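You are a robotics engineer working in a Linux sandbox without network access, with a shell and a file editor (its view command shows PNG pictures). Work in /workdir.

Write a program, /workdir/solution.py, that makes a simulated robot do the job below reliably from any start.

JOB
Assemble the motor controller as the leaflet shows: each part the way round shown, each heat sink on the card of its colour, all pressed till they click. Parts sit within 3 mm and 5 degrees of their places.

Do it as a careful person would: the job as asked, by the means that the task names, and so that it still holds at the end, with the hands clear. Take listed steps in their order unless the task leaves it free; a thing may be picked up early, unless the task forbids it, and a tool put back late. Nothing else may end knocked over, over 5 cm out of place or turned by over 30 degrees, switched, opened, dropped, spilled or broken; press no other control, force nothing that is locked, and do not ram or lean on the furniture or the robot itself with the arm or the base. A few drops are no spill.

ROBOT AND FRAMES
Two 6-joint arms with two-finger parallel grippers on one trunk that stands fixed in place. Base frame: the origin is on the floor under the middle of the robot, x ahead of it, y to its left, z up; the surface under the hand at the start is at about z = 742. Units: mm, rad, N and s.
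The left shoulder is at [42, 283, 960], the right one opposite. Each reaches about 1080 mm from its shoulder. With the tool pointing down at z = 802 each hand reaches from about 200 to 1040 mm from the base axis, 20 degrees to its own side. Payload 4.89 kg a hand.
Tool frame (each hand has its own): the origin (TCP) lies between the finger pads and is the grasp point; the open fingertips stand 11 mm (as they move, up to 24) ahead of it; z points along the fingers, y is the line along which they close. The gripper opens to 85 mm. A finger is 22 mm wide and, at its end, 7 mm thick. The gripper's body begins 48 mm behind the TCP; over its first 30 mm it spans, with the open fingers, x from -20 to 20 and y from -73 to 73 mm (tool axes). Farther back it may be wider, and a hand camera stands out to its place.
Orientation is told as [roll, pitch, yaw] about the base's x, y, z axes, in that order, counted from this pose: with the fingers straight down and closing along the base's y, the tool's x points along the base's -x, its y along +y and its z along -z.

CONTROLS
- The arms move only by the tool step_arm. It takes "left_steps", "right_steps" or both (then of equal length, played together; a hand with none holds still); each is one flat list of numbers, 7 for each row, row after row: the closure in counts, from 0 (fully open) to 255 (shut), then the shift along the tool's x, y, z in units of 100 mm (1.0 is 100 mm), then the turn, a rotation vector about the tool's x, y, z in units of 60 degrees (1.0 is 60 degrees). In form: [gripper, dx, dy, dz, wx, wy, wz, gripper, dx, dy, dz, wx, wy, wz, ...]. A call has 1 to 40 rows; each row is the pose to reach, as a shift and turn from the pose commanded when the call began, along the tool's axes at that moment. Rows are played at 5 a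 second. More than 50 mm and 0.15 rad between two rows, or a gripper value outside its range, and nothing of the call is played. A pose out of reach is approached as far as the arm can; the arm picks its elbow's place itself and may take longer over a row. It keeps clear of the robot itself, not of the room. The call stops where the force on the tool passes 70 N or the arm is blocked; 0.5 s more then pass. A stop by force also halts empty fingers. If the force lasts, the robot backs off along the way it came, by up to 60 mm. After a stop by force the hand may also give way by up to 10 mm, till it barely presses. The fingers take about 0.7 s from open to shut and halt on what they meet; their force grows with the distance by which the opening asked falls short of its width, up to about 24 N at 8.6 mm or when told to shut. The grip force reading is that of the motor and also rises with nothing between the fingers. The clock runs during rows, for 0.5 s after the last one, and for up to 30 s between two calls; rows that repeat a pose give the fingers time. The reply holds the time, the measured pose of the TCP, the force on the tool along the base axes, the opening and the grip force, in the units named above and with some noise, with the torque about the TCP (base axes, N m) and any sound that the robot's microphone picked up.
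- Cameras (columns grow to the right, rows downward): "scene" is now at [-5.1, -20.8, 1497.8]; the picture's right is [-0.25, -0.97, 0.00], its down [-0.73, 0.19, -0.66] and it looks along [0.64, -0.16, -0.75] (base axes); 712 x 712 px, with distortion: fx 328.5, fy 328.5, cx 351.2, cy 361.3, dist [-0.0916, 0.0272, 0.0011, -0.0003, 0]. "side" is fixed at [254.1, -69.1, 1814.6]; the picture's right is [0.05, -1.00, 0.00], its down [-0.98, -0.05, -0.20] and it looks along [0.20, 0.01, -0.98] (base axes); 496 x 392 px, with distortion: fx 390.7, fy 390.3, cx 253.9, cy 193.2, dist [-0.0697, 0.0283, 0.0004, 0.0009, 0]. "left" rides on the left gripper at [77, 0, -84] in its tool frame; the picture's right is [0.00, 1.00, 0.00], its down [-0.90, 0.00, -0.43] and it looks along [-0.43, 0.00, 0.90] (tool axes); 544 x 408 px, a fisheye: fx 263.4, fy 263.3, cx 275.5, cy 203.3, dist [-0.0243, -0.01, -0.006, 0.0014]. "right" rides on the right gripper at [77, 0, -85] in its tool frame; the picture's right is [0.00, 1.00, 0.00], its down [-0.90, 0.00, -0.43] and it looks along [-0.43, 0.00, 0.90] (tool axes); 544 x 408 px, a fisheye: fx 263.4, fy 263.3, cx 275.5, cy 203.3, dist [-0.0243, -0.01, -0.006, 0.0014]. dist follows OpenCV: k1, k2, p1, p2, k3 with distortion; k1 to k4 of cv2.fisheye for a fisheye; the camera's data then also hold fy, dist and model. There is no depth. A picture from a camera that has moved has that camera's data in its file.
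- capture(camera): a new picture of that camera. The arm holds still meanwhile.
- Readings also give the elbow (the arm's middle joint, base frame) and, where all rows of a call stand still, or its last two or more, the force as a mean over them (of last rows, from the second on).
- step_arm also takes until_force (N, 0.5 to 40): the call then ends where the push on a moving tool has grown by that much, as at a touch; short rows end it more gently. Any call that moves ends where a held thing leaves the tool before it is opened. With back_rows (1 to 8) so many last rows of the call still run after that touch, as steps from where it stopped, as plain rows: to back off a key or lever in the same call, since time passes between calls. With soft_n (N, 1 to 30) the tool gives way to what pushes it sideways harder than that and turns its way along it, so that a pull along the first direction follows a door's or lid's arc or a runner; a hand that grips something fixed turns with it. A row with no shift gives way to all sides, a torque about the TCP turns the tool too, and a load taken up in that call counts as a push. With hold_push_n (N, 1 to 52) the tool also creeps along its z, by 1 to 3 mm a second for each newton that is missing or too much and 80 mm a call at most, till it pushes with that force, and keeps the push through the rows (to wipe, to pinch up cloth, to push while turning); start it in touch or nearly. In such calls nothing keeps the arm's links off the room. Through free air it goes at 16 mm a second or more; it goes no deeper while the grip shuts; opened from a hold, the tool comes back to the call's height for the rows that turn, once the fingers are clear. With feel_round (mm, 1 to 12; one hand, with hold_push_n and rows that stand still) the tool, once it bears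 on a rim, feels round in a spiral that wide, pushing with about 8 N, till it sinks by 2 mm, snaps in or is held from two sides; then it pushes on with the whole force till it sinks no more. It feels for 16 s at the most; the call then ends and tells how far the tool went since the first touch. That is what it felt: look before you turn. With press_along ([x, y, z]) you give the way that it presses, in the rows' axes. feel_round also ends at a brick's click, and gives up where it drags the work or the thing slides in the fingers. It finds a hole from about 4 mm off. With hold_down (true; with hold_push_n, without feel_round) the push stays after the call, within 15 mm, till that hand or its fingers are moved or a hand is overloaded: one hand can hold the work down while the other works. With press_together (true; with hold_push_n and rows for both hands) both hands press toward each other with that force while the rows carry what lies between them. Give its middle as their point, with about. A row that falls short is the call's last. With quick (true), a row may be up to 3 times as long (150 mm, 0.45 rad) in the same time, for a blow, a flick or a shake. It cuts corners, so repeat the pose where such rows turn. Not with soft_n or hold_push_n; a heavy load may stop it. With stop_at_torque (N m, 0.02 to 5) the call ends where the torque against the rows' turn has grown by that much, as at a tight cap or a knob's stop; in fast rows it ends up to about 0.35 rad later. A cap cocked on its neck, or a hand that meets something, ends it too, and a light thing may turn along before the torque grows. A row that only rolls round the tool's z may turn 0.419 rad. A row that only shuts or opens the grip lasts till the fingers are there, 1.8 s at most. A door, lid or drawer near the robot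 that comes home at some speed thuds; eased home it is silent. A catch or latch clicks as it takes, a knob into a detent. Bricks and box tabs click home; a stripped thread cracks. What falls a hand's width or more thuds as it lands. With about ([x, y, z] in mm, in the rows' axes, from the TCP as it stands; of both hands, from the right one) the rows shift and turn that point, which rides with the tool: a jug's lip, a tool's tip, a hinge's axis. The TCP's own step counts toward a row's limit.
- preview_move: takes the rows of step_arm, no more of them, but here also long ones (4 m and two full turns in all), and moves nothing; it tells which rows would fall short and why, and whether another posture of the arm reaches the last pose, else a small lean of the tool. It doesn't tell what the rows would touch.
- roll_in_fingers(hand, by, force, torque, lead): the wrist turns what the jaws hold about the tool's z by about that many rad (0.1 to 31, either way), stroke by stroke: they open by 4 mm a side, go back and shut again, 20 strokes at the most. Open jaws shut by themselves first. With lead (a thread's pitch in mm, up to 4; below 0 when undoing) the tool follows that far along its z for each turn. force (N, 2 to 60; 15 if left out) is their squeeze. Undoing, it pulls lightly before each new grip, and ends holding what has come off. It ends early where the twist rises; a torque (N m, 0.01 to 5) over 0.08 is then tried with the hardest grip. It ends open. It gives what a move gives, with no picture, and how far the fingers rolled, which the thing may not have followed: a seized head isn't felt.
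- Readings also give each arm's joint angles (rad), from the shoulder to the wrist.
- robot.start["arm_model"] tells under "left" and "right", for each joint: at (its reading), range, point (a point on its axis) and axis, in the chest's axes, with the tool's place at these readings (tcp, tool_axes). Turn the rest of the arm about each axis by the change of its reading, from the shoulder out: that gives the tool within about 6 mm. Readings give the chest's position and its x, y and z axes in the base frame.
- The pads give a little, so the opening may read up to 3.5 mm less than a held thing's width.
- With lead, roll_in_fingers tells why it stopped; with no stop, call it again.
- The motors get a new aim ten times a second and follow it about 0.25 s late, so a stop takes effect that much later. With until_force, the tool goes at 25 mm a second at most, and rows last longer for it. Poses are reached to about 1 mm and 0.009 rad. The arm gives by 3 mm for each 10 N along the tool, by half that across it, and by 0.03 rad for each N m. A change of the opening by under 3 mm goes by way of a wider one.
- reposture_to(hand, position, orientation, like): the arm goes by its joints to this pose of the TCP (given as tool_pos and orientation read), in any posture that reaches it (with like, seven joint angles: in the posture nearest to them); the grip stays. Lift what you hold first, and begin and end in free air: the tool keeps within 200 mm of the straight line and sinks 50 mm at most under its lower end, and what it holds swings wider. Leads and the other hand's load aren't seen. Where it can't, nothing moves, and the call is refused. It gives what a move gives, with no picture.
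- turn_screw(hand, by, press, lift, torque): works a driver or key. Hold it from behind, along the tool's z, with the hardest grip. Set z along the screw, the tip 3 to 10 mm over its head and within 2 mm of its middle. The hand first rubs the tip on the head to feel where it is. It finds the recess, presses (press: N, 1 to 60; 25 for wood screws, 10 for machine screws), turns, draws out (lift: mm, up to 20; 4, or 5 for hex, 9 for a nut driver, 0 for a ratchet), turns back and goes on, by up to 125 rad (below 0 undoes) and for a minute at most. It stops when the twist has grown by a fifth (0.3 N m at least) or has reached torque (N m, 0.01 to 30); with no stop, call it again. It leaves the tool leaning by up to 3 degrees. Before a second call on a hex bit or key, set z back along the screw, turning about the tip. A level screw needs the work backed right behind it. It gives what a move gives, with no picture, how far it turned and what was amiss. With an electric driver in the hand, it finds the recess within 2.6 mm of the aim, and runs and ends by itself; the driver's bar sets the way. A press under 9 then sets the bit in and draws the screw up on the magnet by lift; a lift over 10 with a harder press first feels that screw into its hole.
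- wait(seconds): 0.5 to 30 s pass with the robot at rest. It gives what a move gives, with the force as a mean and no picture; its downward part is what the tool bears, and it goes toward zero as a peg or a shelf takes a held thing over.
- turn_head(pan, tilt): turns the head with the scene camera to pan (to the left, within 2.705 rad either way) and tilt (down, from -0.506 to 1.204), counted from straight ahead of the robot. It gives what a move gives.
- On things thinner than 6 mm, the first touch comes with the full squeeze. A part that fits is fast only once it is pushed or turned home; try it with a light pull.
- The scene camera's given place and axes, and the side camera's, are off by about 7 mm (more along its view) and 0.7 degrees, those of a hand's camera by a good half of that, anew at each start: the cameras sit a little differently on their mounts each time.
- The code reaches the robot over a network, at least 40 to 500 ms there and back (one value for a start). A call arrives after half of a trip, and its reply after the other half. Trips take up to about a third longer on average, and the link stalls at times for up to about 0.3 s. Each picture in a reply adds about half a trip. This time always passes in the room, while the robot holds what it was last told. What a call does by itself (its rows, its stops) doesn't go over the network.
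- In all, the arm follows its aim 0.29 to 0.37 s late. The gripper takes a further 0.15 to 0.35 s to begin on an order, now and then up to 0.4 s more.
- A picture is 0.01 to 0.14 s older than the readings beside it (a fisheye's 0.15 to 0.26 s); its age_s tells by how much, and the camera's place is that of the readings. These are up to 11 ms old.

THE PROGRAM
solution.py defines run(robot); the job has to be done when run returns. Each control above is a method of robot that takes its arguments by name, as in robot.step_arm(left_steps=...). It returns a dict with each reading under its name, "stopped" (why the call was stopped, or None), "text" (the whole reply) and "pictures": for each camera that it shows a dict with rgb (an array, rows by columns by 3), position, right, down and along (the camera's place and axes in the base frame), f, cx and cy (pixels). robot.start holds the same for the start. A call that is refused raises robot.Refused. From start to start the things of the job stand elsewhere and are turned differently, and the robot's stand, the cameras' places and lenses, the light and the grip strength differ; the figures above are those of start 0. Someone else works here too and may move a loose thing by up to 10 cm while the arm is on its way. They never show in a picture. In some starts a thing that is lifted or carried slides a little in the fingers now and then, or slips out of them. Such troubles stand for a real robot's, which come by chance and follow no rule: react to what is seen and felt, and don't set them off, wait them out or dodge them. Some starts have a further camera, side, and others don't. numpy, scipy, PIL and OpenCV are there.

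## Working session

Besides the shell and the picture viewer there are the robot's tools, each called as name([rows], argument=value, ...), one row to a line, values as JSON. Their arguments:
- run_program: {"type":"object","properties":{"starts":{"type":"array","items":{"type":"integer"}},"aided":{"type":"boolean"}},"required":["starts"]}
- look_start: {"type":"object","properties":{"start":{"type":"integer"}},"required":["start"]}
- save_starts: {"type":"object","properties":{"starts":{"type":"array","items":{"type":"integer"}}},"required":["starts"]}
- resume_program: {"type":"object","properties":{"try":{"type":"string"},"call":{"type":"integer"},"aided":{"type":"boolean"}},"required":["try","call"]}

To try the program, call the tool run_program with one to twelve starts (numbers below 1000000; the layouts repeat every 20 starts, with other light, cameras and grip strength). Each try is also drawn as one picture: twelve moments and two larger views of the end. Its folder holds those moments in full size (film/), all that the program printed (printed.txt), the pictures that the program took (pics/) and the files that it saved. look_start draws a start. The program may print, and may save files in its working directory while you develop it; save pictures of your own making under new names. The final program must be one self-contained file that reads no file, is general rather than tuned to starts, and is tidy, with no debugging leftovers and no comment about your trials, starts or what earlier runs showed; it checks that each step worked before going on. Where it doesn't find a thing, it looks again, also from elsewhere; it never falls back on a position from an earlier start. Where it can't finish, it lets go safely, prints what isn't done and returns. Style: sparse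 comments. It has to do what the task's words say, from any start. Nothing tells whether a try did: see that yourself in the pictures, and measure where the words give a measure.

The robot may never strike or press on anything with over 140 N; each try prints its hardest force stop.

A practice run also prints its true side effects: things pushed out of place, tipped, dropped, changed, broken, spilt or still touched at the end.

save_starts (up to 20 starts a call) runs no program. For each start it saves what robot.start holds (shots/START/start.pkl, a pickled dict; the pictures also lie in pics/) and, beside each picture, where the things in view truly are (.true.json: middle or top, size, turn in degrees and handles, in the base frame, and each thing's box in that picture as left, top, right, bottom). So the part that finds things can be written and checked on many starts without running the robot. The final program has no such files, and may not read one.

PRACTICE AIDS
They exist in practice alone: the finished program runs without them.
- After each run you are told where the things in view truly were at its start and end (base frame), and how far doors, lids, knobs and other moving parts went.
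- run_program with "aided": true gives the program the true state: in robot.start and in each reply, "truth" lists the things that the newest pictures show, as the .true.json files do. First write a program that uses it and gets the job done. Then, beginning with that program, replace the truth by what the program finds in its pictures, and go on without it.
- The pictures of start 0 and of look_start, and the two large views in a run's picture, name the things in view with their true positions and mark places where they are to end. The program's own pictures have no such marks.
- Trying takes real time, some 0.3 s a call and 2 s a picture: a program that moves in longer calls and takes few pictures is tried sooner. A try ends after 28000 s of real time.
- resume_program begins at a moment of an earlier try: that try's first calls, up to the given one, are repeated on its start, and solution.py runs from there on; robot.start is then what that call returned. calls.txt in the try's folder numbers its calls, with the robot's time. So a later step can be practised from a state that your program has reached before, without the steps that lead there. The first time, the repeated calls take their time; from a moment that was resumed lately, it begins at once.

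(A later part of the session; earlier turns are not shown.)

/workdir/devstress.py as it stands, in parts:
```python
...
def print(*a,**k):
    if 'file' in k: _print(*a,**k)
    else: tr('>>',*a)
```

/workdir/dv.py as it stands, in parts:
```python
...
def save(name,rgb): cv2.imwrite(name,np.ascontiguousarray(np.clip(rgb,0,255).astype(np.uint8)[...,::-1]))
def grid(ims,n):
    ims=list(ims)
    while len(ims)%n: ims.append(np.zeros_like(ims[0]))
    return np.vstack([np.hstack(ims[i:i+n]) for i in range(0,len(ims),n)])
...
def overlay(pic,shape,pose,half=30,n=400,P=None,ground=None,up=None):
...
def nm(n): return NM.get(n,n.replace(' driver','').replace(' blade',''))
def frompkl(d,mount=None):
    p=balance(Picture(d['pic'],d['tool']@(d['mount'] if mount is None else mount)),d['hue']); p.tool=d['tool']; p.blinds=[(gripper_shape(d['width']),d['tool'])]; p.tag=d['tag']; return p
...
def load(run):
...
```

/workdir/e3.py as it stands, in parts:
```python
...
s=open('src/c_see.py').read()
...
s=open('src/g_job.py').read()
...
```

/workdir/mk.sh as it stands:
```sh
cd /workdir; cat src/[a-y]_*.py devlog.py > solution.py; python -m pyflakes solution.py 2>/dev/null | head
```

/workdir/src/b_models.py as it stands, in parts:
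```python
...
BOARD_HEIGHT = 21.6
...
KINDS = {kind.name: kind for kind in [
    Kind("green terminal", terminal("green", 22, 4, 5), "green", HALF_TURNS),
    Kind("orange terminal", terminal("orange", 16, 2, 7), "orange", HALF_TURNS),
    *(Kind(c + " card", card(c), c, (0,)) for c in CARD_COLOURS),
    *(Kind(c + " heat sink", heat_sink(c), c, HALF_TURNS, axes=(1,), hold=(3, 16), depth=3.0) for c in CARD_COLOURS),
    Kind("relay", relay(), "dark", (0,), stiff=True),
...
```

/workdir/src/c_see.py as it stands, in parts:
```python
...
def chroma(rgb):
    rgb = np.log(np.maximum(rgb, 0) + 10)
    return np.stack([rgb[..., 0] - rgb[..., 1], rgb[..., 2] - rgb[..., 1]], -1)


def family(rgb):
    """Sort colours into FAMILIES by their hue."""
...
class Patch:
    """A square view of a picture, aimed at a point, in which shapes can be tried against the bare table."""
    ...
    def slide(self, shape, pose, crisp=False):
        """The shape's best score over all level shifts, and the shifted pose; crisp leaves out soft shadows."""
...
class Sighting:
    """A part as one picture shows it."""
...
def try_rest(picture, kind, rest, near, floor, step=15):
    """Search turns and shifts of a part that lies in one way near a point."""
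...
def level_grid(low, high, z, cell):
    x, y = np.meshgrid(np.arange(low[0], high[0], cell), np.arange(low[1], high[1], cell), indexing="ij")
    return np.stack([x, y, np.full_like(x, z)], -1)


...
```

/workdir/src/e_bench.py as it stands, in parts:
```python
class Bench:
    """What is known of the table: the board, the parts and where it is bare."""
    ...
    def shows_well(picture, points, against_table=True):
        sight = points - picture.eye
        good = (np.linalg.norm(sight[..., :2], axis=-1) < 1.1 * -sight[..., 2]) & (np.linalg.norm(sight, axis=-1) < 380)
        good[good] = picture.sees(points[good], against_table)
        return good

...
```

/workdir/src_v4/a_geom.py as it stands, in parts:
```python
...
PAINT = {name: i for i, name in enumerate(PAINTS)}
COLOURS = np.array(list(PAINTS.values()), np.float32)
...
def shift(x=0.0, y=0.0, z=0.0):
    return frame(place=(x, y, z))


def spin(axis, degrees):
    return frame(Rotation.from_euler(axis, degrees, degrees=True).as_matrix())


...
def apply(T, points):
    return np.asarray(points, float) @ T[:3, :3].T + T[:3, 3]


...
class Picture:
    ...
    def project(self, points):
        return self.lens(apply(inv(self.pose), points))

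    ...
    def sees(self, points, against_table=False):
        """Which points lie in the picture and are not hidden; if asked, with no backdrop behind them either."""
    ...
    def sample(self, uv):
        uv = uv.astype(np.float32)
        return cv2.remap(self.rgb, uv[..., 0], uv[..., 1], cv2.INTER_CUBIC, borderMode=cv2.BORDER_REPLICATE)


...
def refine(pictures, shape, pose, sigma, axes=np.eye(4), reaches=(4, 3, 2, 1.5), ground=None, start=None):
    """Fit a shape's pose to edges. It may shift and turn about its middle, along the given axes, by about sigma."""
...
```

```bash
cd /workdir && sh mk.sh 2>/dev/null; awk '$1>=1121 && $1<=1750' runs/039_start201/trace.txt | grep -v "reach \|hold=\|unti=" | cut -c1-190 | head -90
```

```text
1121 #438 DROP red heat sink [638.5 -93.3 852.4]
1121 #438 >> TROUBLE dev drop
1125 #440 pic 67 look_about right  
1125 #440 plan [ 714.8 -107.6  756.8] fit 0.91 e 0.59 d 198 up -0.00 yaw 154 right table [495.5 -39.5] up 1.00 sc 2.56 w 20 lean 53/37 tip [-5.4  0.   7.4]
1134 #443 pic 68 approach right  
1134 #443 plan [ 715.5 -104.   756.8] fit 1.00 e 0.76 d 186 up 0.00 yaw 91 right table [495.5 -39.5] up 1.00 sc 2.20 w 20 lean 30/60 tip [-10.8   0.   10.2]
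1154 #452   picked w 19.7
1172 #461 pic 69 look_about right  
1172 #461 plan [494.6 -39.3 749.8] fit 1.00 e 0.88 d 183 up -1.00 yaw -89 right table [495.5 -47.5] up 0.00 sc 0.94 w 20 lean 30/60 tip [-4.6  0.  11.5]
1180 #463 pic 70 approach right  
1180 #463 plan [494.8 -39.  749.7] fit 1.00 e 0.82 d 181 up -1.00 yaw 90 right table [495.5 -47.5] up 0.00 sc 0.89 w 20 lean 30/60 tip [-4.6 -0.  11.5]
1198 #468   picked w 19.3
1216 #477 pic 71 look_about right  
1216 #477 plan [494.7 -39.2 756.8] fit 1.00 e 0.86 d 176 up 0.00 yaw -4 right table [495.5 -39.5] up 1.00 sc 2.13 w 20 lean 52/38 tip [-5.4  0.   7.4]
1228 #480 pic 72 approach right  
1228 #480 plan [495.  -36.1 756.8] fit 1.00 e 0.84 d 187 up -0.00 yaw -91 right table [495.5 -39.5] up 1.00 sc 2.14 w 20 lean 53/38 tip [-5.4 -0.   7.4]
1247 #486   picked w 19.6
1265 #495 pic 73 look_about right  
1265 #495 plan [496.5 -40.6 749.8] fit 1.00 e 0.91 d 182 up -1.00 yaw -89 right table [495.5 -47.5] up 0.00 sc 0.48 w 20 lean 30/60 tip [-4.6 -0.  11.5]
1276 #497 pic 74 approach right  
1276 #497 plan [496.5 -40.9 749.7] fit 1.00 e 0.84 d 179 up -1.00 yaw -90 right table [495.5 -47.5] up 0.00 sc 0.54 w 20 lean 30/60 tip [-4.6 -0.  11.5]
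1290 #503   picked w 19.5
1310 #512 pic 75 look_about right  
1310 #512 plan [495.  -40.4 756.8] fit 1.00 e 0.87 d 176 up 0.00 yaw -4 right direct sc -0.03 w 20 lean 45/45 tip [-7.8  0.  10.2]
1317 #514 pic 76 approach right  
1317 #514 plan [496.2 -37.  756.7] fit 0.93 e 0.68 d 176 up 0.00 yaw 125 right direct sc -0.05 w 20 lean 45/45 tip [-7.8  0.  10.2]
1331 #520   picked w 19.6
1338 #524 pic 77 insert right  
1338 #524   grip moved [-0.9  0.1  0.1] [ 0.1 -2.3 -0. ] q 0.89
1376 #533 pic 78 insert right  
1376 #533   grip moved [-0.2  0.   0.4] [-0.  -0.2  0.1] q 0.70
1407 #540 pic 79 insert right  
1407 #540   grip moved [ 0.1 -0.   0.5] [ 0.   1.4 -0. ] q 0.80
1443 #549   board q 0.59
1454 #555 >> TROUBLE the red heat sink does not click
1457 #557 pic 80 look_about right  
1464 #559 pic 81 search right  
1471 #561 pic 82 search right  
1478 #563 pic 83 search right  
1482 #565 pic 84 search right  
1486 #567 pic 85 search right  
1492 #569 pic 86 search right  
1496 #571 pic 87 search right  
1501 #573 pic 88 search right  
1516 #575 pic 89 search right  
1524 #577 pic 90 search right  
1529 #579 pic 91 search right  
1535 #581 pic 92 search right  
1540 #583 pic 93 search right  
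1545 #585 pic 94 search right  
1556 #588 pic 95 calibrate left  
1561 #590 pic 96 calibrate left  
1564 #592 pic 97 calibrate left  
1567 #594 pic 98 calibrate left  
1572 #596 pic 99 calibrate left  
1572 #596 cal 5 [ 615.2 -249.8  763.5    0.    -0.   -90. ] [ 3.4 -2.2  6.6  0.2 -0.  -0.2] q 0.72
1588 #598 pic 100 search left  
1592 #600 pic 101 search left  
1598 #602 pic 102 search left  
1602 #604 pic 103 search left  
1607 #606 pic 104 search left  
1612 #608 pic 105 search left  
1615 #610 pic 106 search left  
1620 #612 pic 107 search left  
1625 #614 pic 108 search left  
1629 #616 pic 109 search left  
1636 #618 pic 110 search left  
1641 #620 pic 111 search left  
1648 #622 pic 112 search left  
1652 #624 pic 113 search left  
1661 #627 pic 114 search right  
1678 #629 pic 115 search right  
1687 #631 pic 116 search right  
1692 #633 pic 117 search right  
1697 #635 pic 118 search right  
1703 #637 pic 119 search right  
1711 #639 pic 120 search right  
1725 #642 pic 121 search right  
1732 #644 pic 122 search right  
1742 #646 pic 123 search right  
1747 #648 pic 124 search right  
```

```bash
cd /workdir && awk '$1>=2550 && $1<=6060' runs/039_start201/trace.txt | grep -v "reach \|hold=\|unti=\| pic " | cut -c1-170 | head -50; echo; grep -E "TROUBLE" runs/039_start20[15]/trace.txt | sed 's/.*TROUBLE//' | cut -c1-70 | sort | uniq -c | sort -rn
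```

```text
2550 #892 DROP purple heat sink [ 643.3 -171.1  843.9]
2550 #892 >> TROUBLE dev drop
2765 #963 suspects purple heat sink [array([ 659.5, -225.5,  769.8])]
2790 #971 stray [ 651.5 -231.5  780.8] [ 651.3 -232.1  779.3] [ 0.3 -0.5 -0.8] fit 0.73
2790 #971 clear_away right sc 0.49 w 35 lean 45 tilt 18 at [ 653.5 -220.5  799.8] to [425.5 -69.5] up [-0.  0. -1.]
2808 #975   picked w 31.4
2822 #983 plan [423.2 -70.5 749.8] fit 0.89 e 0.39 d 178 up -1.00 yaw 176 right table [495.5 -47.5] up 0.00 sc 0.90 w 20 lean 30/60 tip [-4.6  0.  11.5]
2831 #985 plan [423.8 -70.8 749.7] fit 1.00 e 0.93 d 181 up -1.00 yaw 177 right table [495.5 -47.5] up 0.00 sc 0.93 w 20 lean 30/60 tip [-4.6  0.  11.5]
2847 #993   picked w 19.5
2855 #996 >> TROUBLE the arm falls short
2857 #997 >> TROUBLE the arm falls short
2967 #1033 plan [491.8 -36.3 749.8] fit 0.66 e 0.50 d 258 up 1.00 yaw 120 right direct sc 1.71 w 20 lean 0/0 tip [0.  0.  8.5]
2974 #1035 plan [495.4 -39.  756.8] fit 0.53 e 0.56 d 187 up -0.00 yaw 141 right table [495.5 -39.5] up 1.00 sc 2.56 w 20 lean 53/38 tip [-5.4  0.   7.4]
2984 #1038 >> TROUBLE the purple heat sink is not where it was seen
3044 #1053 suspects purple heat sink [array([499.5, -45.5, 781.8]), array([499.5, -73.5, 756.8]), array([535.5, -29.5, 756.8])]
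3286 #1117 plan [494.3 -37.  756.8] fit 0.79 e 0.50 d 240 up 0.00 yaw 90 right table [495.5 -39.5] up 1.00 sc 2.23 w 20 lean 52/38 tip [-5.4  0.   7.4]
3302 #1121 >> TROUBLE the purple heat sink is not where it was seen
3340 #1129 suspects purple heat sink [array([499.5, -41.5, 781.8]), array([535.5, -65.5, 746.8]), array([467.5, -65.5, 756.8])]
3373 #1138 stray [495.5 -37.5 795.8] [496.1 -38.  786.4] [ 1.  -0.   0.1] fit 0.87
3373 #1138 clear_away right sc 2.84 w 22 lean 1 tilt 0 at [495.8 -37.8 798.4] to [503.5 -39.5] up [1. 0. 0.]
3396 #1144   picked w 19.7
3402 #1147 >> TROUBLE the arm falls short
3418 #1155 plan [510.5 -41.7 749.8] fit 0.67 e 0.56 d 187 up -1.00 yaw 174 right table [495.5 -47.5] up 0.00 sc 0.93 w 20 lean 30/60 tip [-4.6  0.  11.5]
3426 #1157 >> TROUBLE the purple heat sink is not where it was seen
3547 #1192 suspects purple heat sink [array([499.5, -45.5, 781.8]), array([483.5, -73.5, 746.8]), array([531.5, -53.5, 746.8])]
3571 #1200 stray [495.5 -39.5 795.8] [496.  -42.4 787.2] [0.9 0.  0.3] fit 0.83
3571 #1200 clear_away right sc 2.71 w 22 lean 12 tilt 0 at [496.5 -40.  798.9] to [503.5 -39.5] up [1. 0. 0.]
3593 #1204   picked w 20.0
3842 #1281 suspects purple heat sink []
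4046 #1341 plan [492.5 -39.  751.8] fit 0.63 e 0.50 d 266 up 0.00 yaw 0 right table [495.5 -39.5] up 1.00 sc 1.69 w 32 lean 37/53 tip [-0.  -2.4  6.2]
4059 #1344 >> TROUBLE the purple heat sink is not where it was seen
4137 #1364 >> TROUBLE no clear way
4307 #1403 suspects purple heat sink []
4512 #1442 suspects purple heat sink [array([499.5, -61.5, 769.8]), array([495.5, -97.5, 746.8]), array([599.5, 222.5, 781.8])]
4538 #1450 stray [503.5 -41.5 795.8] [503.6 -42.1 786.4] [-1.  0.  0.] fit 0.85
4538 #1450 clear_away right sc 2.87 w 22 lean 0 tilt 0 at [503.5 -42.2 798.4] to [503.5 -39.5] up [-1. -0.  0.]
4569 #1457   picked w 19.8
4577 #1460 >> TROUBLE the arm falls short
4579 #1461 >> TROUBLE the arm falls short
4600 #1471 plan [492.6 -35.4 749.8] fit 0.64 e 0.50 d 283 up 1.00 yaw 115 right direct sc 1.47 w 20 lean 0/0 tip [0.  0.  8.5]
4606 #1473 >> TROUBLE the purple heat sink is not where it was seen
4622 #1479 plan [497.4 -38.2 749.8] fit 0.77 e 0.50 d 303 up 1.00 yaw 85 right direct sc 1.73 w 20 lean 0/0 tip [0.  0.  8.5]
4628 #1481 plan [495.6 -60.1 749.8] fit 0.52 e 0.25 d 205 up 1.00 yaw 91 right direct sc 1.74 w 20 lean 0/0 tip [0.  0.  8.5]
4634 #1483 >> TROUBLE the purple heat sink is not where it was seen
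4733 #1513 suspects purple heat sink [array([503.5, -49.5, 781.8]), array([523.5, -69.5, 746.8]), array([535.5, -37.5, 756.8])]
4759 #1521 stray [495.5 -41.5 795.8] [497.4 -40.8 786.3] [ 1.  -0.   0.2] fit 0.84
4759 #1521 clear_away right sc 2.41 w 22 lean 4 tilt 0 at [496.7 -41.1 798.3] to [503.5 -39.5] up [1. 0. 0.]
4792 #1527   picked w 19.5
4965 #1583 >> TROUBLE no clear way
5059 #1604 suspects purple heat sink []

     24  dev drop
     12  no green terminal is in sight
      9  the purple heat sink is not where it was seen
      8  the arm falls short
      7  no clear way
      4  the hand was held up over the relay
      2  the orange terminal is not where it was seen
      2  stopped on the way: stopped in row 8 (right hand): the held thing lef
      1  the relay is not where it was seen
      1  the red heat sink is not where it was seen
      1  the red heat sink does not click
      1  stopped on the way: stopped in row 9 (right hand): the held thing lef
      1  stopped on the way: stopped in row 4 (right hand): the held thing lef
      1  stopped on the way: stopped in row 3 (right hand): the held thing lef
      1  stopped on the way: stopped in row 27 (right hand): the held thing le
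      1  stopped on the way: stopped in row 18 (right hand): the held thing le
      1  no clear look at the orange terminal
```

```bash
cd /workdir && awk '$1>=2840 && $1<=2860' runs/039_start201/trace.txt | cut -c1-230; awk '$1>=3390 && $1<=3404' runs/039_start201/trace.txt | cut -c1-230; echo ==205; awk '$1>=542' runs/039_start205/trace.txt | grep -v "reach \|hold=\|unti=\| pic \|no green terminal is\|grip moved\|board q" | cut -c1-165 | awk '$1<1830 || $1>4740' | head -70
```

```text
2841 #990   reach [416.4 -70.5 803.2] err [-0.6 -0.1 -0. ] [-0.6 -0.1  0.1]
2844 #991    unti=5 [416.  -70.7 769.6] F [ 0.4  0.9 -0.2] w 32.4   
2845 #992    unti=5 [415.9 -70.6 767.6] F [ 0.7 -0.4 -0.1] w 32.4  touch 
2847 #993   picked w 19.5
2855 #996 >> TROUBLE the arm falls short
2857 #997 >> TROUBLE the arm falls short
2859 #998    unti=3 [496.3 -57.3 792.5] F [0.1 0.8 0.9] w 19.6  touch 
3391 #1142   reach [495.8 -37.8 834.4] err [-0.6 -0.4  0.4] [-0.4 -0.2  0. ]
3394 #1143    unti=5 [496.7 -38.2 798.1] F [-0.9  0.5 -0.4] w 35.2   
3396 #1144   picked w 19.7
3402 #1147 >> TROUBLE the arm falls short
==205
 542 #214 DROP green terminal [ 671.7 -156.   847.2]
 542 #214 >> TROUBLE dev drop
 658 #256 cal 5 [ 615.  -150.1  763.6   -0.    -0.1  -90. ] [ 0.2  1.3 -0.1 -0.   0.2  0.2] q 0.81
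 812 #293 suspects green terminal [array([ 659.5, -209.5,  781.9]), array([711.5, -57.5, 781.9]), array([ 703.5, -121.5,  769.9])]
 837 #301 stray [ 659.5 -205.5  777.9] [ 659.6 -207.4  771.5] [0.  1.  0.2] fit 0.49
 837 #301 clear_away None
 880 #311 stray [687.5 -69.5 750.9] [671.4 -60.8 773.8] [-1.   0.2 -0. ] fit -0.34
 904 #319 stray [ 679.5 -145.5  774.9] [ 670.8 -155.5  764.6] [-0.7 -0.5 -0.5] fit -0.16
1178 #390 suspects green terminal [array([ 659.5, -209.5,  781.9]), array([ 671.5, -153.5,  769.9]), array([ 539.5, -101.5,  756.9])]
1203 #398 stray [ 659.5 -207.5  780.9] [ 659.5 -207.1  771.6] [-0.2  1.   0.2] fit 0.48
1203 #398 clear_away None
1242 #408 stray [ 673.5 -155.5  771.9] [ 670.4 -156.8  767.7] [-0.9  0.1 -0.5] fit -0.27
1263 #416 stray [ 545.5 -113.5  762.9] [ 546.2 -114.2  753.1] [-1.  0.  0.] fit -0.70
1450 #464 suspects green terminal [array([ 667.5, -209.5,  781.9]), array([ 671.5, -149.5,  769.9])]
1476 #472 stray [ 659.5 -205.5  777.9] [ 659.5 -207.9  771.5] [-0.  -1.   0.2] fit 0.44
1476 #472 clear_away None
1501 #480 stray [ 673.5 -155.5  771.9] [ 671.9 -158.5  768. ] [ 0.9 -0.  -0.5] fit -0.24
1684 #508 suspects green terminal [array([ 711.5, -189.5,  781.9]), array([ 703.5, -149.5,  769.9]), array([ 707.5, -225.5,  781.9])]
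1706 #516 stray [ 687.5 -191.5  744.9] [ 655.6 -208.9  770.5] [ 0.5  0.7 -0.5] fit 0.48
1706 #516 clear_away None
1748 #526 stray [ 679.5 -155.5  777.9] [ 672.1 -156.4  769.7] [ 0.   0.1 -1. ] fit -0.29
1772 #534 stray [ 683.5 -225.5  795.9] [ 659.6 -207.6  771.9] [-0.   1.   0.2] fit 0.49
1772 #534 clear_away None
1786 #535 ===== orange terminal (76, 58, 1) cpu 653 522
1786 #535 plan [ 531.6 -348.6  752.5] fit 0.89 e 0.50 d 347 up 1.00 yaw -5 right direct sc 1.76 w 13 lean 0/0 tip [ 0.   0.  11.5]
1803 #537 plan [ 530.7 -348.8  752.5] fit 1.00 e 0.88 d 197 up 1.00 yaw 169 right direct sc 1.91 w 13 lean 0/0 tip [-0.   0.  11.5]
1815 #542   picked w 12.9
1824 #547 DROP orange terminal [ 628.  -265.4  837.5]
1824 #547 >> TROUBLE dev drop
4746 #1393 DROP relay [ 600.9 -214.9  843. ]
4746 #1393 >> TROUBLE dev drop
5097 #1463 suspects relay [array([ 587.5, -229.5,  769.9]), array([ 607.5, -181.5,  781.9])]
5130 #1472 stray [ 585.5 -231.5  771.9] [ 586.7 -231.1  770.6] [-0.  1. -0.] fit 0.51
5130 #1472 clear_away None
5153 #1480 stray [ 607.5 -181.5  774.9] [ 604.3 -184.7  776. ] [ 0.4 -0.9  0.1] fit 0.46
5153 #1480 clear_away None
5507 #1546 suspects relay [array([ 579.5, -229.5,  769.9]), array([ 599.5, -185.5,  769.9]), array([623.5, -77.5, 769.9])]
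5538 #1554 stray [ 583.5 -229.5  774.9] [ 586.9 -231.2  770.7] [-0.1  1.  -0. ] fit 0.48
5538 #1554 clear_away right sc 1.16 w 36 lean 18 tilt 18 at [ 583.5 -235.3  796.3] to [445.5 -35.5] up [0. 1. 0.]
5555 #1560   picked w 25.4
5557 #1561     [ 583.2 -234.7  833.9] F [-0.4  0.7  0.4] w 0.2  the held thing left the tool 
5557 #1561 >> TROUBLE stopped on the way: stopped in row 3 (right hand): the held thing left the tool; the commanded pose 
5928 #1629 suspects relay [array([ 583.5, -225.5,  769.9]), array([ 599.5, -181.5,  769.9]), array([ 643.5, -145.5,  781.9])]
5953 #1637 stray [ 581.5 -225.5  774.9] [ 585.6 -228.9  774. ] [ 0.   1.  -0.2] fit 0.57
5953 #1637 clear_away right sc 0.83 w 39 lean 20 tilt 25 at [ 581.6 -232.3  797.1] to [445.5 -35.5] up [0. 1. 0.]
5970 #1641   picked w 32.4
6352 #1718 suspects relay [array([ 607.5, -185.5,  781.9]), array([ 643.5, -141.5,  781.9]), array([ 639.5, -177.5,  769.9])]
6378 #1726 stray [ 607.5 -181.5  777.9] [ 604.2 -184.7  775.6] [-0.4  0.9  0. ] fit 0.44
6378 #1726 clear_away None
6410 #1735 stray [ 619.5 -165.5  795.9] [ 603.6 -185.2  776.2] [-0.6  0.8  0.1] fit 0.26
6410 #1735 clear_away None
6435 #1743 stray [ 615.5 -183.5  783.9] [ 603.7 -184.8  776.4] [ 0.6 -0.8  0.1] fit 0.37
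6435 #1743 clear_away None
6751 #1796 >> TROUBLE no clear way
7017 #1832 Traceback (most recent call last):
  File "solution.py", line 1963, in run
    try: _run(Spy(robot))
         ~~~~^^^^^^^^^^^^
  File "solution.py", line 1881, in run
    job.fit(*job.steps_left()[0])
    ~~~~~~~^^^^^^^^^^^^^^^^^^^^^^
  File "solution.py", line 1984, in fit
    try: _fit0(job,kind,foot); tr('RESULT ok',kind.name,'%.0f s'%(NOW[0]-t))
         ~~~~~^^^^^^^^^^^^^^^
  File "solution.py", line 1930, in g
    r=f(*a,**k)
  File "solution.py", line 1826, in fit
    part, plan, room = self.approach(kind, foot, 0.4 * (1 + moves))
                       ~~~~~~~~~~~~~^^^^^^^^^^^^^^^^^^^^^^^^^^^^^^^
  File "solution.py", line 1630, in approach
```

```bash
cd /workdir && ls -la runs/039_start20*/log.pkl; cat > t43.py <<'EOF'
from dv import *
LOG,X=load('039_start205')
last=None
for i,d in enumerate(LOG):
    for t in d.get('truth') or []:
        if 'yellow' in t['name'] and (last is None or np.linalg.norm(np.subtract(t['centre'],last[1]))>3): print('prev',last); print(i,d['call'],d['tag'],d['part'],t['centre'])
        if 'yellow' in t['name']: last=(i,t['centre'],d['call'])
print(last)
P=np.array([662,-207,770.]); ims=[]
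for i,d in enumerate(LOG):
    if d['tag'] in('suspects','examine') and d['part']=='green terminal' and d['call']>214:
        p=frompkl(d)
        if p.sees(P[None])[0] and len(ims)<8: ims.append(overlay(p,None,None,45,270,P)); print(i,d['tag'],np.linalg.norm(p.eye-P).round())
del LOG
LOG,X=load('039_start201')
for i,P in ((68,(715.5,-104,756.8)),(71,(495,-39,757)),(72,(495,-36,757)),(76,(496,-37,757))): ims.append(overlay(frompkl(LOG[i]),None,None,30,270,np.array(P,float)))
save('o.png',grid(ims,4))
EOF
time python t43.py
```

```text
-rw-r--r-- 1 agent agent 428864598 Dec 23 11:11 runs/039_start201/log.pkl
-rw-r--r-- 1 agent agent 404783550 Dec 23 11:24 runs/039_start205/log.pkl
prev None
0 4 calibrate  [364.0, -223.0, 744.0]
prev (200, [364.0, -223.0, 744.0], 596)
201 606 look_about orange terminal [70.0, -183.0, 48.0]
(604, [70.0, -183.0, 48.0], 1831)
65 suspects 285.0
66 suspects 290.0
68 examine 200.0
69 examine 197.0
70 examine 199.0
71 examine 194.0
73 examine 274.0
74 examine 311.0
real	0m3.594s
user	0m2.158s
sys	0m1.428s
```

View /workdir/o.png

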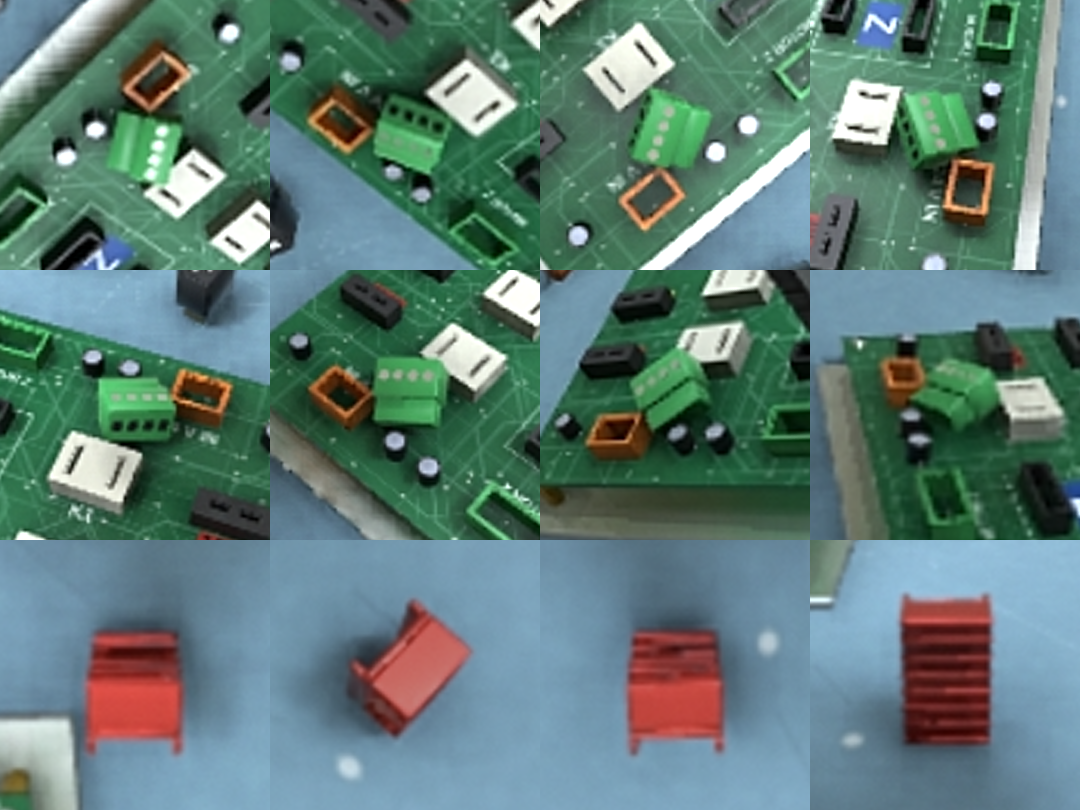

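```bash
cd /workdir && awk '{c=substr($2,2)+0} c>=575 && c<=612' runs/039_start205/trace.txt | cut -c1-200; sed -n '596,606p' runs/039_start205/calls.txt | cut -c1-200; echo; sed -n '993,998p;1144,1148p' runs/039_start201/calls.txt | cut -c1-250
cat > t44.py <<'EOF'
from dv import *
LOG,X=load('039_start201'); table=X['board'][2,3]-BOARD_HEIGHT; k=KINDS['red heat sink']; ims=[]
for i,P in ((68,(715.5,-104,756.8)),(71,(495,-39,757)),(72,(495,-36,757)),(76,(496,-37,757))):
    pic=frompkl(LOG[i]); s=try_rest(pic,k,k.rests[1],np.array(P,float),table); out=[]
    for turn in (0,180):
        pose = shift(*s.middle) @ spin("z", turn) @ shift(*-s.middle) @ s.pose
        pose, edges = refine([pic], k.shape, pose, (2, 2, 0.1, 0.003, 0.003, 0.1), reaches=(3, 2, 1.5), ground=s.patch.ground)
        t=Sighting(k,pose,pic,s.patch,edges); print(i,turn,'score %.0f fit %.2f e %.2f'%(t.score/1000,t.fit,t.edges),pose[:3,2],t.middle)
        ims.append(overlay(pic,k.shape,pose,25,270,np.array(P,float),s.patch.ground))
    print([ (t['centre'],t['yaw'],t['tilt']) for t in LOG[i]['truth'] if 'red heat' in t['name']])
save('o.png',grid(ims,4))
EOF
python t44.py
```

```text
1944 #576 pic 191 search right  
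1951 #578 pic 192 search right  
1969 #581 pic 193 search left  
1980 #583 pic 194 search left  
1994 #585 pic 195 search left  
1998 #587 pic 196 search left  
2002 #589 pic 197 search left  
2006 #591 pic 198 search left  
2011 #593 pic 199 search left  
2011 #593 plan [ 362.4 -220.3  752.6] fit 0.83 e 0.66 d 233 up -1.00 yaw -136 right table [444.9  20.5] up 0.00 sc -3.33 w 15 lean 43/45 tip [ 2.1  0.  12.7]
2039 #596 pic 200 approach right  
2039 #596 plan [ 364.3 -218.7  752.6] fit 0.83 e 0.71 d 200 up -1.00 yaw 46 right table [455.5  31.1] up 0.00 sc -3.22 w 18 lean 45/45 tip [ 0.  -1.4 12. ]
2064 #599   reach [ 376.  -229.3  804.4] err [-0.3 -0.   0.5] [-0.2 -0.  -0.5]
2067 #600    unti=5 [ 377.6 -227.7  767.2] F [0.2 0.9 1.1] w 30.7  touch 
2069 #601   picked w 16.0
2072 #603     [ 390.4 -184.4  831.8] F [0.1 0.9 0.1] w 0.0  the held thing left the tool 
2072 #603 >> TROUBLE stopped on the way: stopped in row 4 (right hand): the held thing left the tool; the commanded pose 
2073 #604     [ 390.6 -185.8  833.5] F [ 0.6 -0.8 -1. ] w 0.0 thud  
2076 #606 pic 201 look_about right  
2089 #608 pic 202 search right  
2104 #610 pic 203 suspects right  
2130 #612 pic 204 suspects right  
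596 2039.0 s capture
597 2061.2 s step_arm
598 2062.6 s step_arm
599 2064.1 s step_arm
600 2066.7 s step_arm
601 2068.8 s step_arm
602 2070.2 s step_arm
603 2071.7 s step_arm
604 2073.4 s step_arm
605 2076.3 s step_arm
606 2076.5 s capture

993 2847.2 s step_arm
994 2848.7 s step_arm
995 2853.3 s step_arm
996 2854.9 s step_arm
997 2856.6 s step_arm
998 2858.9 s step_arm
1144 3395.6 s step_arm
1145 3396.8 s step_arm
1146 3400.6 s step_arm
1147 3402.2 s step_arm
1148 3403.9 s step_arm
68 0 score 7344 fit 1.00 e 0.76 [-0.04 -1.    0.  ] [ 715.49 -104.    756.76]
68 180 score 6195 fit 0.76 e 0.31 [ 0.09  1.   -0.  ] [ 715.63 -104.27  756.76]
[([715.0, -107.0, 757.0], 92.0, 90)]
71 0 score 4281 fit 1.00 e 0.86 [0.02 1.   0.  ] [494.65 -39.14 756.76]
71 180 score 3544 fit 0.74 e 0.54 [ 0.03 -1.   -0.  ] [494.71 -39.21 756.76]
[([495.0, -39.0, 757.0], 89.0, 90)]
72 0 score 6522 fit 1.00 e 0.86 [ 0.01 -1.   -0.  ] [495.05 -36.09 756.77]
72 180 score 5620 fit 0.80 e 0.32 [ 0.01  1.   -0.  ] [495.11 -36.18 756.76]
[([495.0, -39.0, 757.0], 89.0, 90)]
76 0 score 5678 fit 0.93 e 0.68 [ 0. -1.  0.] [496.43 -36.78 756.74]
76 180 score 5473 fit 0.89 e 0.47 [-0.01  1.    0.  ] [495.84 -37.76 756.78]
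[([496.0, -41.0, 757.0], -90.0, 90)]
```

View /workdir/o.png

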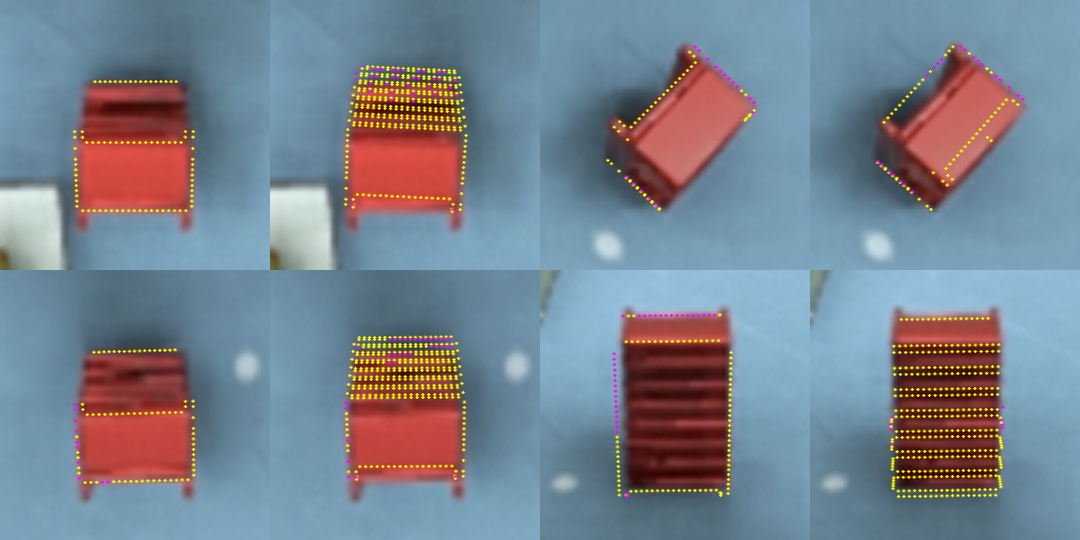

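```bash
cd /workdir && awk '$1>=2076 && $1<=3204' runs/039_start205/trace.txt | grep -v "reach \|hold=\|unti=\| pic \|grip moved\|board q" | cut -c1-165 | head -32
cat > t45.py <<'EOF'
from dv import *
LOG,X=load('039_start201'); table=X['board'][2,3]-BOARD_HEIGHT; k=KINDS['red heat sink']
for i,P in ((67,(715,-107,757)),(68,(715.5,-104,756.8)),(71,(495,-39,757)),(72,(495,-36,757)),(75,(496,-40,757)),(76,(496,-37,757))):
    pic=frompkl(LOG[i]); s=try_rest(pic,k,k.rests[1],np.array(P,float),table); out=[]
    for turn,pv in ((0,k.shape.centre),(180,k.shape.centre),(180,(k.hold_low+k.hold_high)/2),(180,None)):
        c=apply(s.pose,k.shape.centre if pv is None else pv); pose = shift(*c) @ spin("z", turn) @ shift(*-c) @ s.pose
        if pv is None:
            pt=Patch(pic,s.middle,k.shape.radius,5); pose=pt.slide(k.shape,pose)[1]
        pose, edges = refine([pic], k.shape, pose, (2, 2, 0.1, 0.003, 0.003, 0.1), reaches=(3, 2, 1.5), ground=s.patch.ground)
        t=Sighting(k,pose,pic,s.patch,edges); print(i,turn,'score %.0f fit %.2f e %.2f'%(t.score/1000,t.fit,t.edges),pose[:3,2],t.middle)
    print([ (t['centre'],t['yaw'],t['tilt']) for t in LOG[i]['truth'] if 'red heat' in t['name']])
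EOF
python t45.py
```

```text
2150 #614 suspects orange terminal [array([ 259.5, -197.5,  746.9]), array([ 259.5, -153.5,  746.9]), array([ 259.5, -233.5,  746.9])]
2194 #622 stray [ 255.5 -187.5  744.9] [ 254.2 -189.9  732.5] [-0.8 -0.3 -0.5] fit 0.65
2194 #622 clear_away None
2226 #630 stray [ 255.5 -167.5  744.9] [ 254.4 -162.5  732.1] [ 0.8 -0.3 -0.5] fit 0.51
2226 #630 clear_away None
2254 #639 stray [ 255.5 -211.5  744.9] [ 254.4 -209.2  733. ] [ 0.8  0.3 -0.6] fit 0.52
2254 #639 clear_away None
2430 #692 plan [663.  331.  752.5] fit 0.83 e 0.50 d 370 up 1.00 yaw 120 left direct sc 1.58 w 16 lean 0/0 tip [ 0.   0.  13.5]
2445 #695 clear_away left sc 2.16 w 23 lean 0 tilt 0 at [662.6 335.6 770.4] to [455.5  31.1] up [0. 1. 0.]
2445 #695 plan [662.6 335.6 748.4] fit 0.66 e 0.20 d 205 up 0.00 yaw -0 left table [455.5  31.1] up 0.00 sc 2.16 w 23 lean 0/0 tip [-0.  -2.  10.5]
2469 #697 plan [665.7 280.4 752.5] fit 0.61 e 0.42 d 216 up 1.00 yaw 64 left direct sc 1.69 w 16 lean 0/0 tip [ 0.   0.  11.5]
2490 #699 plan [664.6 280.6 752.6] fit 0.70 e 0.40 d 201 up -1.00 yaw -128 left table [444.9  20.5] up 0.00 sc -3.45 w 15 lean 43/45 tip [ 2.1  0.  12.7]
2513 #701 plan [665.1 390.4 748.4] fit 0.72 e 0.32 d 217 up -0.00 yaw 78 left table [455.5  20.5] up 1.00 sc 2.03 w 16 lean 38/52 tip [ 0.  -1.3  9.7]
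2513 #701 >> TROUBLE no clear look at the orange terminal
2513 #701 clear_away right sc 1.98 w 23 lean 15 tilt 0 at [539.8 273.2 769.7] to [455.5  31.1] up [0. 1. 0.]
2513 #701 plan [545.5 273.5 748.4] fit 0.57 e 0.47 d 196 up 0.00 yaw -177 right table [455.5  31.1] up 0.00 sc 1.98 w 23 lean 15/15 tip [-0.5 -1.9 10.6]
2539 #704 >> TROUBLE the orange terminal is not where it was seen
2550 #705 plan [665.1 390.4 748.4] fit 0.72 e 0.32 d 217 up -0.00 yaw 78 left table [455.5  20.5] up 1.00 sc 1.88 w 16 lean 38/52 tip [ 0.  -1.3  9.7]
2559 #707 >> TROUBLE the orange terminal is not where it was seen
2618 #714 suspects orange terminal [array([571.5, 378.5, 746.9]), array([547.5, 346.5, 746.9]), array([591.5, 358.5, 781.9])]
2663 #723 stray [543.5 352.5 750.9] [544.5 347.4 749. ] [-0.8 -0.2 -0.5] fit 0.71
2663 #723 clear_away None
2687 #731 stray [575.5 376.5 750.9] [574.5 376.6 751.7] [-0.6  0.7 -0.5] fit 0.84
2687 #731 clear_away None
3036 #801 suspects orange terminal [array([ 583.5, -241.5,  781.9]), array([ 671.5, -221.5,  769.9]), array([ 519.5, -237.5,  781.9])]
3065 #809 stray [ 577.5 -233.5  774.9] [ 577.9 -233.5  772.4] [ 1.   0.1 -0. ] fit 0.88
3065 #809 clear_away right sc 1.77 w 15 lean 7 tilt 0 at [ 574.4 -223.2  792.7] to [444.9  20.5] up [1. 0. 0.]
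3096 #818   picked w 13.3
3111 #827 plan [453.   20.7 749.9] fit 1.00 e 1.00 d 185 up -0.00 yaw 143 right table [605.5  60.5] up 1.00 sc 2.49 w 13 lean 45/45 tip [ 1.4 -0.   8.8]
3121 #830 plan [453.1  20.5 749.9] fit 1.00 e 0.97 d 183 up -0.00 yaw -174 right table [455.5  20.5] up 1.00 sc 2.50 w 13 lean 45/45 tip [ 1.4 -0.   8.8]
3137 #838   picked w 13.2
3159 #847 plan [457.9  20.6 752.5] fit 1.00 e 0.99 d 181 up 1.00 yaw 135 right direct sc 1.91 w 13 lean 0/0 tip [ 0.  -0.  11.5]
67 0 score 3797 fit 0.91 e 0.59 [ 0.05  1.   -0.  ] [ 714.79 -107.56  756.77]
67 180 score 3433 fit 0.83 e 0.41 [-0.03 -1.   -0.  ] [ 714.79 -107.51  756.77]
67 180 score 3362 fit 0.77 e 0.32 [-0.1 -1.   0. ] [ 715.02 -104.63  756.76]
67 180 score 3444 fit 0.83 e 0.42 [-0.02 -1.   -0.  ] [ 714.82 -107.46  756.77]
[([715.0, -107.0, 757.0], 92.0, 90)]
68 0 score 7344 fit 1.00 e 0.76 [-0.04 -1.    0.  ] [ 715.49 -104.    756.76]
68 180 score 6195 fit 0.76 e 0.31 [ 0.09  1.   -0.  ] [ 715.63 -104.27  756.76]
68 180 score 7232 fit 0.93 e 0.38 [ 0.05  1.   -0.  ] [ 715.38 -107.22  756.76]
68 180 score 7197 fit 0.93 e 0.38 [ 0.05  1.   -0.  ] [ 715.37 -107.25  756.76]
[([715.0, -107.0, 757.0], 92.0, 90)]
71 0 score 4281 fit 1.00 e 0.86 [0.02 1.   0.  ] [494.65 -39.14 756.76]
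71 180 score 3544 fit 0.74 e 0.54 [ 0.03 -1.   -0.  ] [494.71 -39.21 756.76]
71 180 score 3891 fit 0.90 e 0.78 [-0. -1. -0.] [494.65 -36.45 756.76]
71 180 score 3896 fit 0.90 e 0.78 [-0. -1.  0.] [494.65 -36.45 756.76]
[([495.0, -39.0, 757.0], 89.0, 90)]
72 0 score 6522 fit 1.00 e 0.86 [ 0.01 -1.   -0.  ] [495.05 -36.09 756.77]
72 180 score 5620 fit 0.80 e 0.32 [ 0.01  1.   -0.  ] [495.11 -36.18 756.76]
72 180 score 6597 fit 0.96 e 0.50 [-0.  1. -0.] [495.09 -39.16 756.76]
72 180 score 6596 fit 0.96 e 0.51 [-0.  1. -0.] [495.09 -39.16 756.76]
[([495.0, -39.0, 757.0], 89.0, 90)]
75 0 score 4384 fit 1.00 e 0.86 [0.03 1.   0.  ] [495.04 -40.36 756.76]
75 180 score 3538 fit 0.72 e 0.52 [ 0. -1. -0.] [495.14 -40.64 756.76]
75 180 score 3953 fit 0.84 e 0.71 [-0.01 -1.    0.  ] [495.05 -37.51 756.76]
75 180 score 3959 fit 0.84 e 0.71 [-0.01 -1.    0.  ] [495.06 -37.51 756.76]
[([496.0, -41.0, 757.0], -90.0, 90)]
76 0 score 5678 fit 0.93 e 0.68 [ 0. -1.  0.] [496.43 -36.78 756.74]
76 180 score 5473 fit 0.89 e 0.47 [-0.01  1.    0.  ] [495.84 -37.76 756.78]
76 180 score 5532 fit 0.90 e 0.47 [ 0.02  1.   -0.  ] [495.56 -38.58 756.74]
76 180 score 5549 fit 0.91 e 0.47 [ 0.02  1.   -0.  ] [495.58 -38.38 756.75]
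[([496.0, -41.0, 757.0], -90.0, 90)]
```

```bash
cd /workdir && cat > t46.py <<'EOF'
# hue of sibling paints
from dv import *
import collections
res=collections.defaultdict(list)
for run in sys.argv[1:]:
    LOG,X=load(run); n=collections.Counter()
    for d in LOG:
        if not d.get('truth') or d['tag']=='insert': continue
        pic=None
        for t in d['truth']:
            k=KINDS.get(nm(t['name'])); P=np.array(t['centre'],float)
            if k is None or P[2]>760 or k.paint not in('orange','yellow','green','teal') or n[k.paint]>7: continue
            pic=pic or frompkl(d)
            if not Bench.shows_well(pic,P+np.array([[-12,-12,0],[12,12,0],[-12,12,0],[12,-12,0]])).all(): continue
            g=level_grid(P-10,P+10,P[2],1.); c=chroma(pic.sample(pic.project(g)).reshape(-1,3)); rgb=pic.sample(pic.project(g)).reshape(-1,3)
            f=family(rgb)==family(COLOURS)[PAINT[k.paint]]
            if f.sum()<20: continue
            m=c[f].mean(0); res[k.paint].append(np.degrees(np.arctan2(m[1],m[0]))%360); n[k.paint]+=1
for p,v in res.items():
    c=chroma(COLOURS[PAINT[p]]); print(p,len(v),np.percentile(v,[0,2,10,50,90,98,100]),np.degrees(np.arctan2(c[1],c[0]))%360)
EOF
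time python t46.py $(ls runs | grep -E "^03[56]_")
```

```text
green 137 [179.53 204.82 206.54 209.7  212.03 213.44 216.81] 214.4355
orange 67 [303.16 305.33 306.78 309.42 313.31 315.73 316.79] 302.55478
yellow 124 [262.34 263.2  267.24 273.45 276.21 277.48 278.59] 275.1433
teal 94 [171.88 172.4  173.92 175.44 176.56 176.94 177.08] 178.87631
real	0m9.758s
user	0m8.704s
sys	0m1.050s
```

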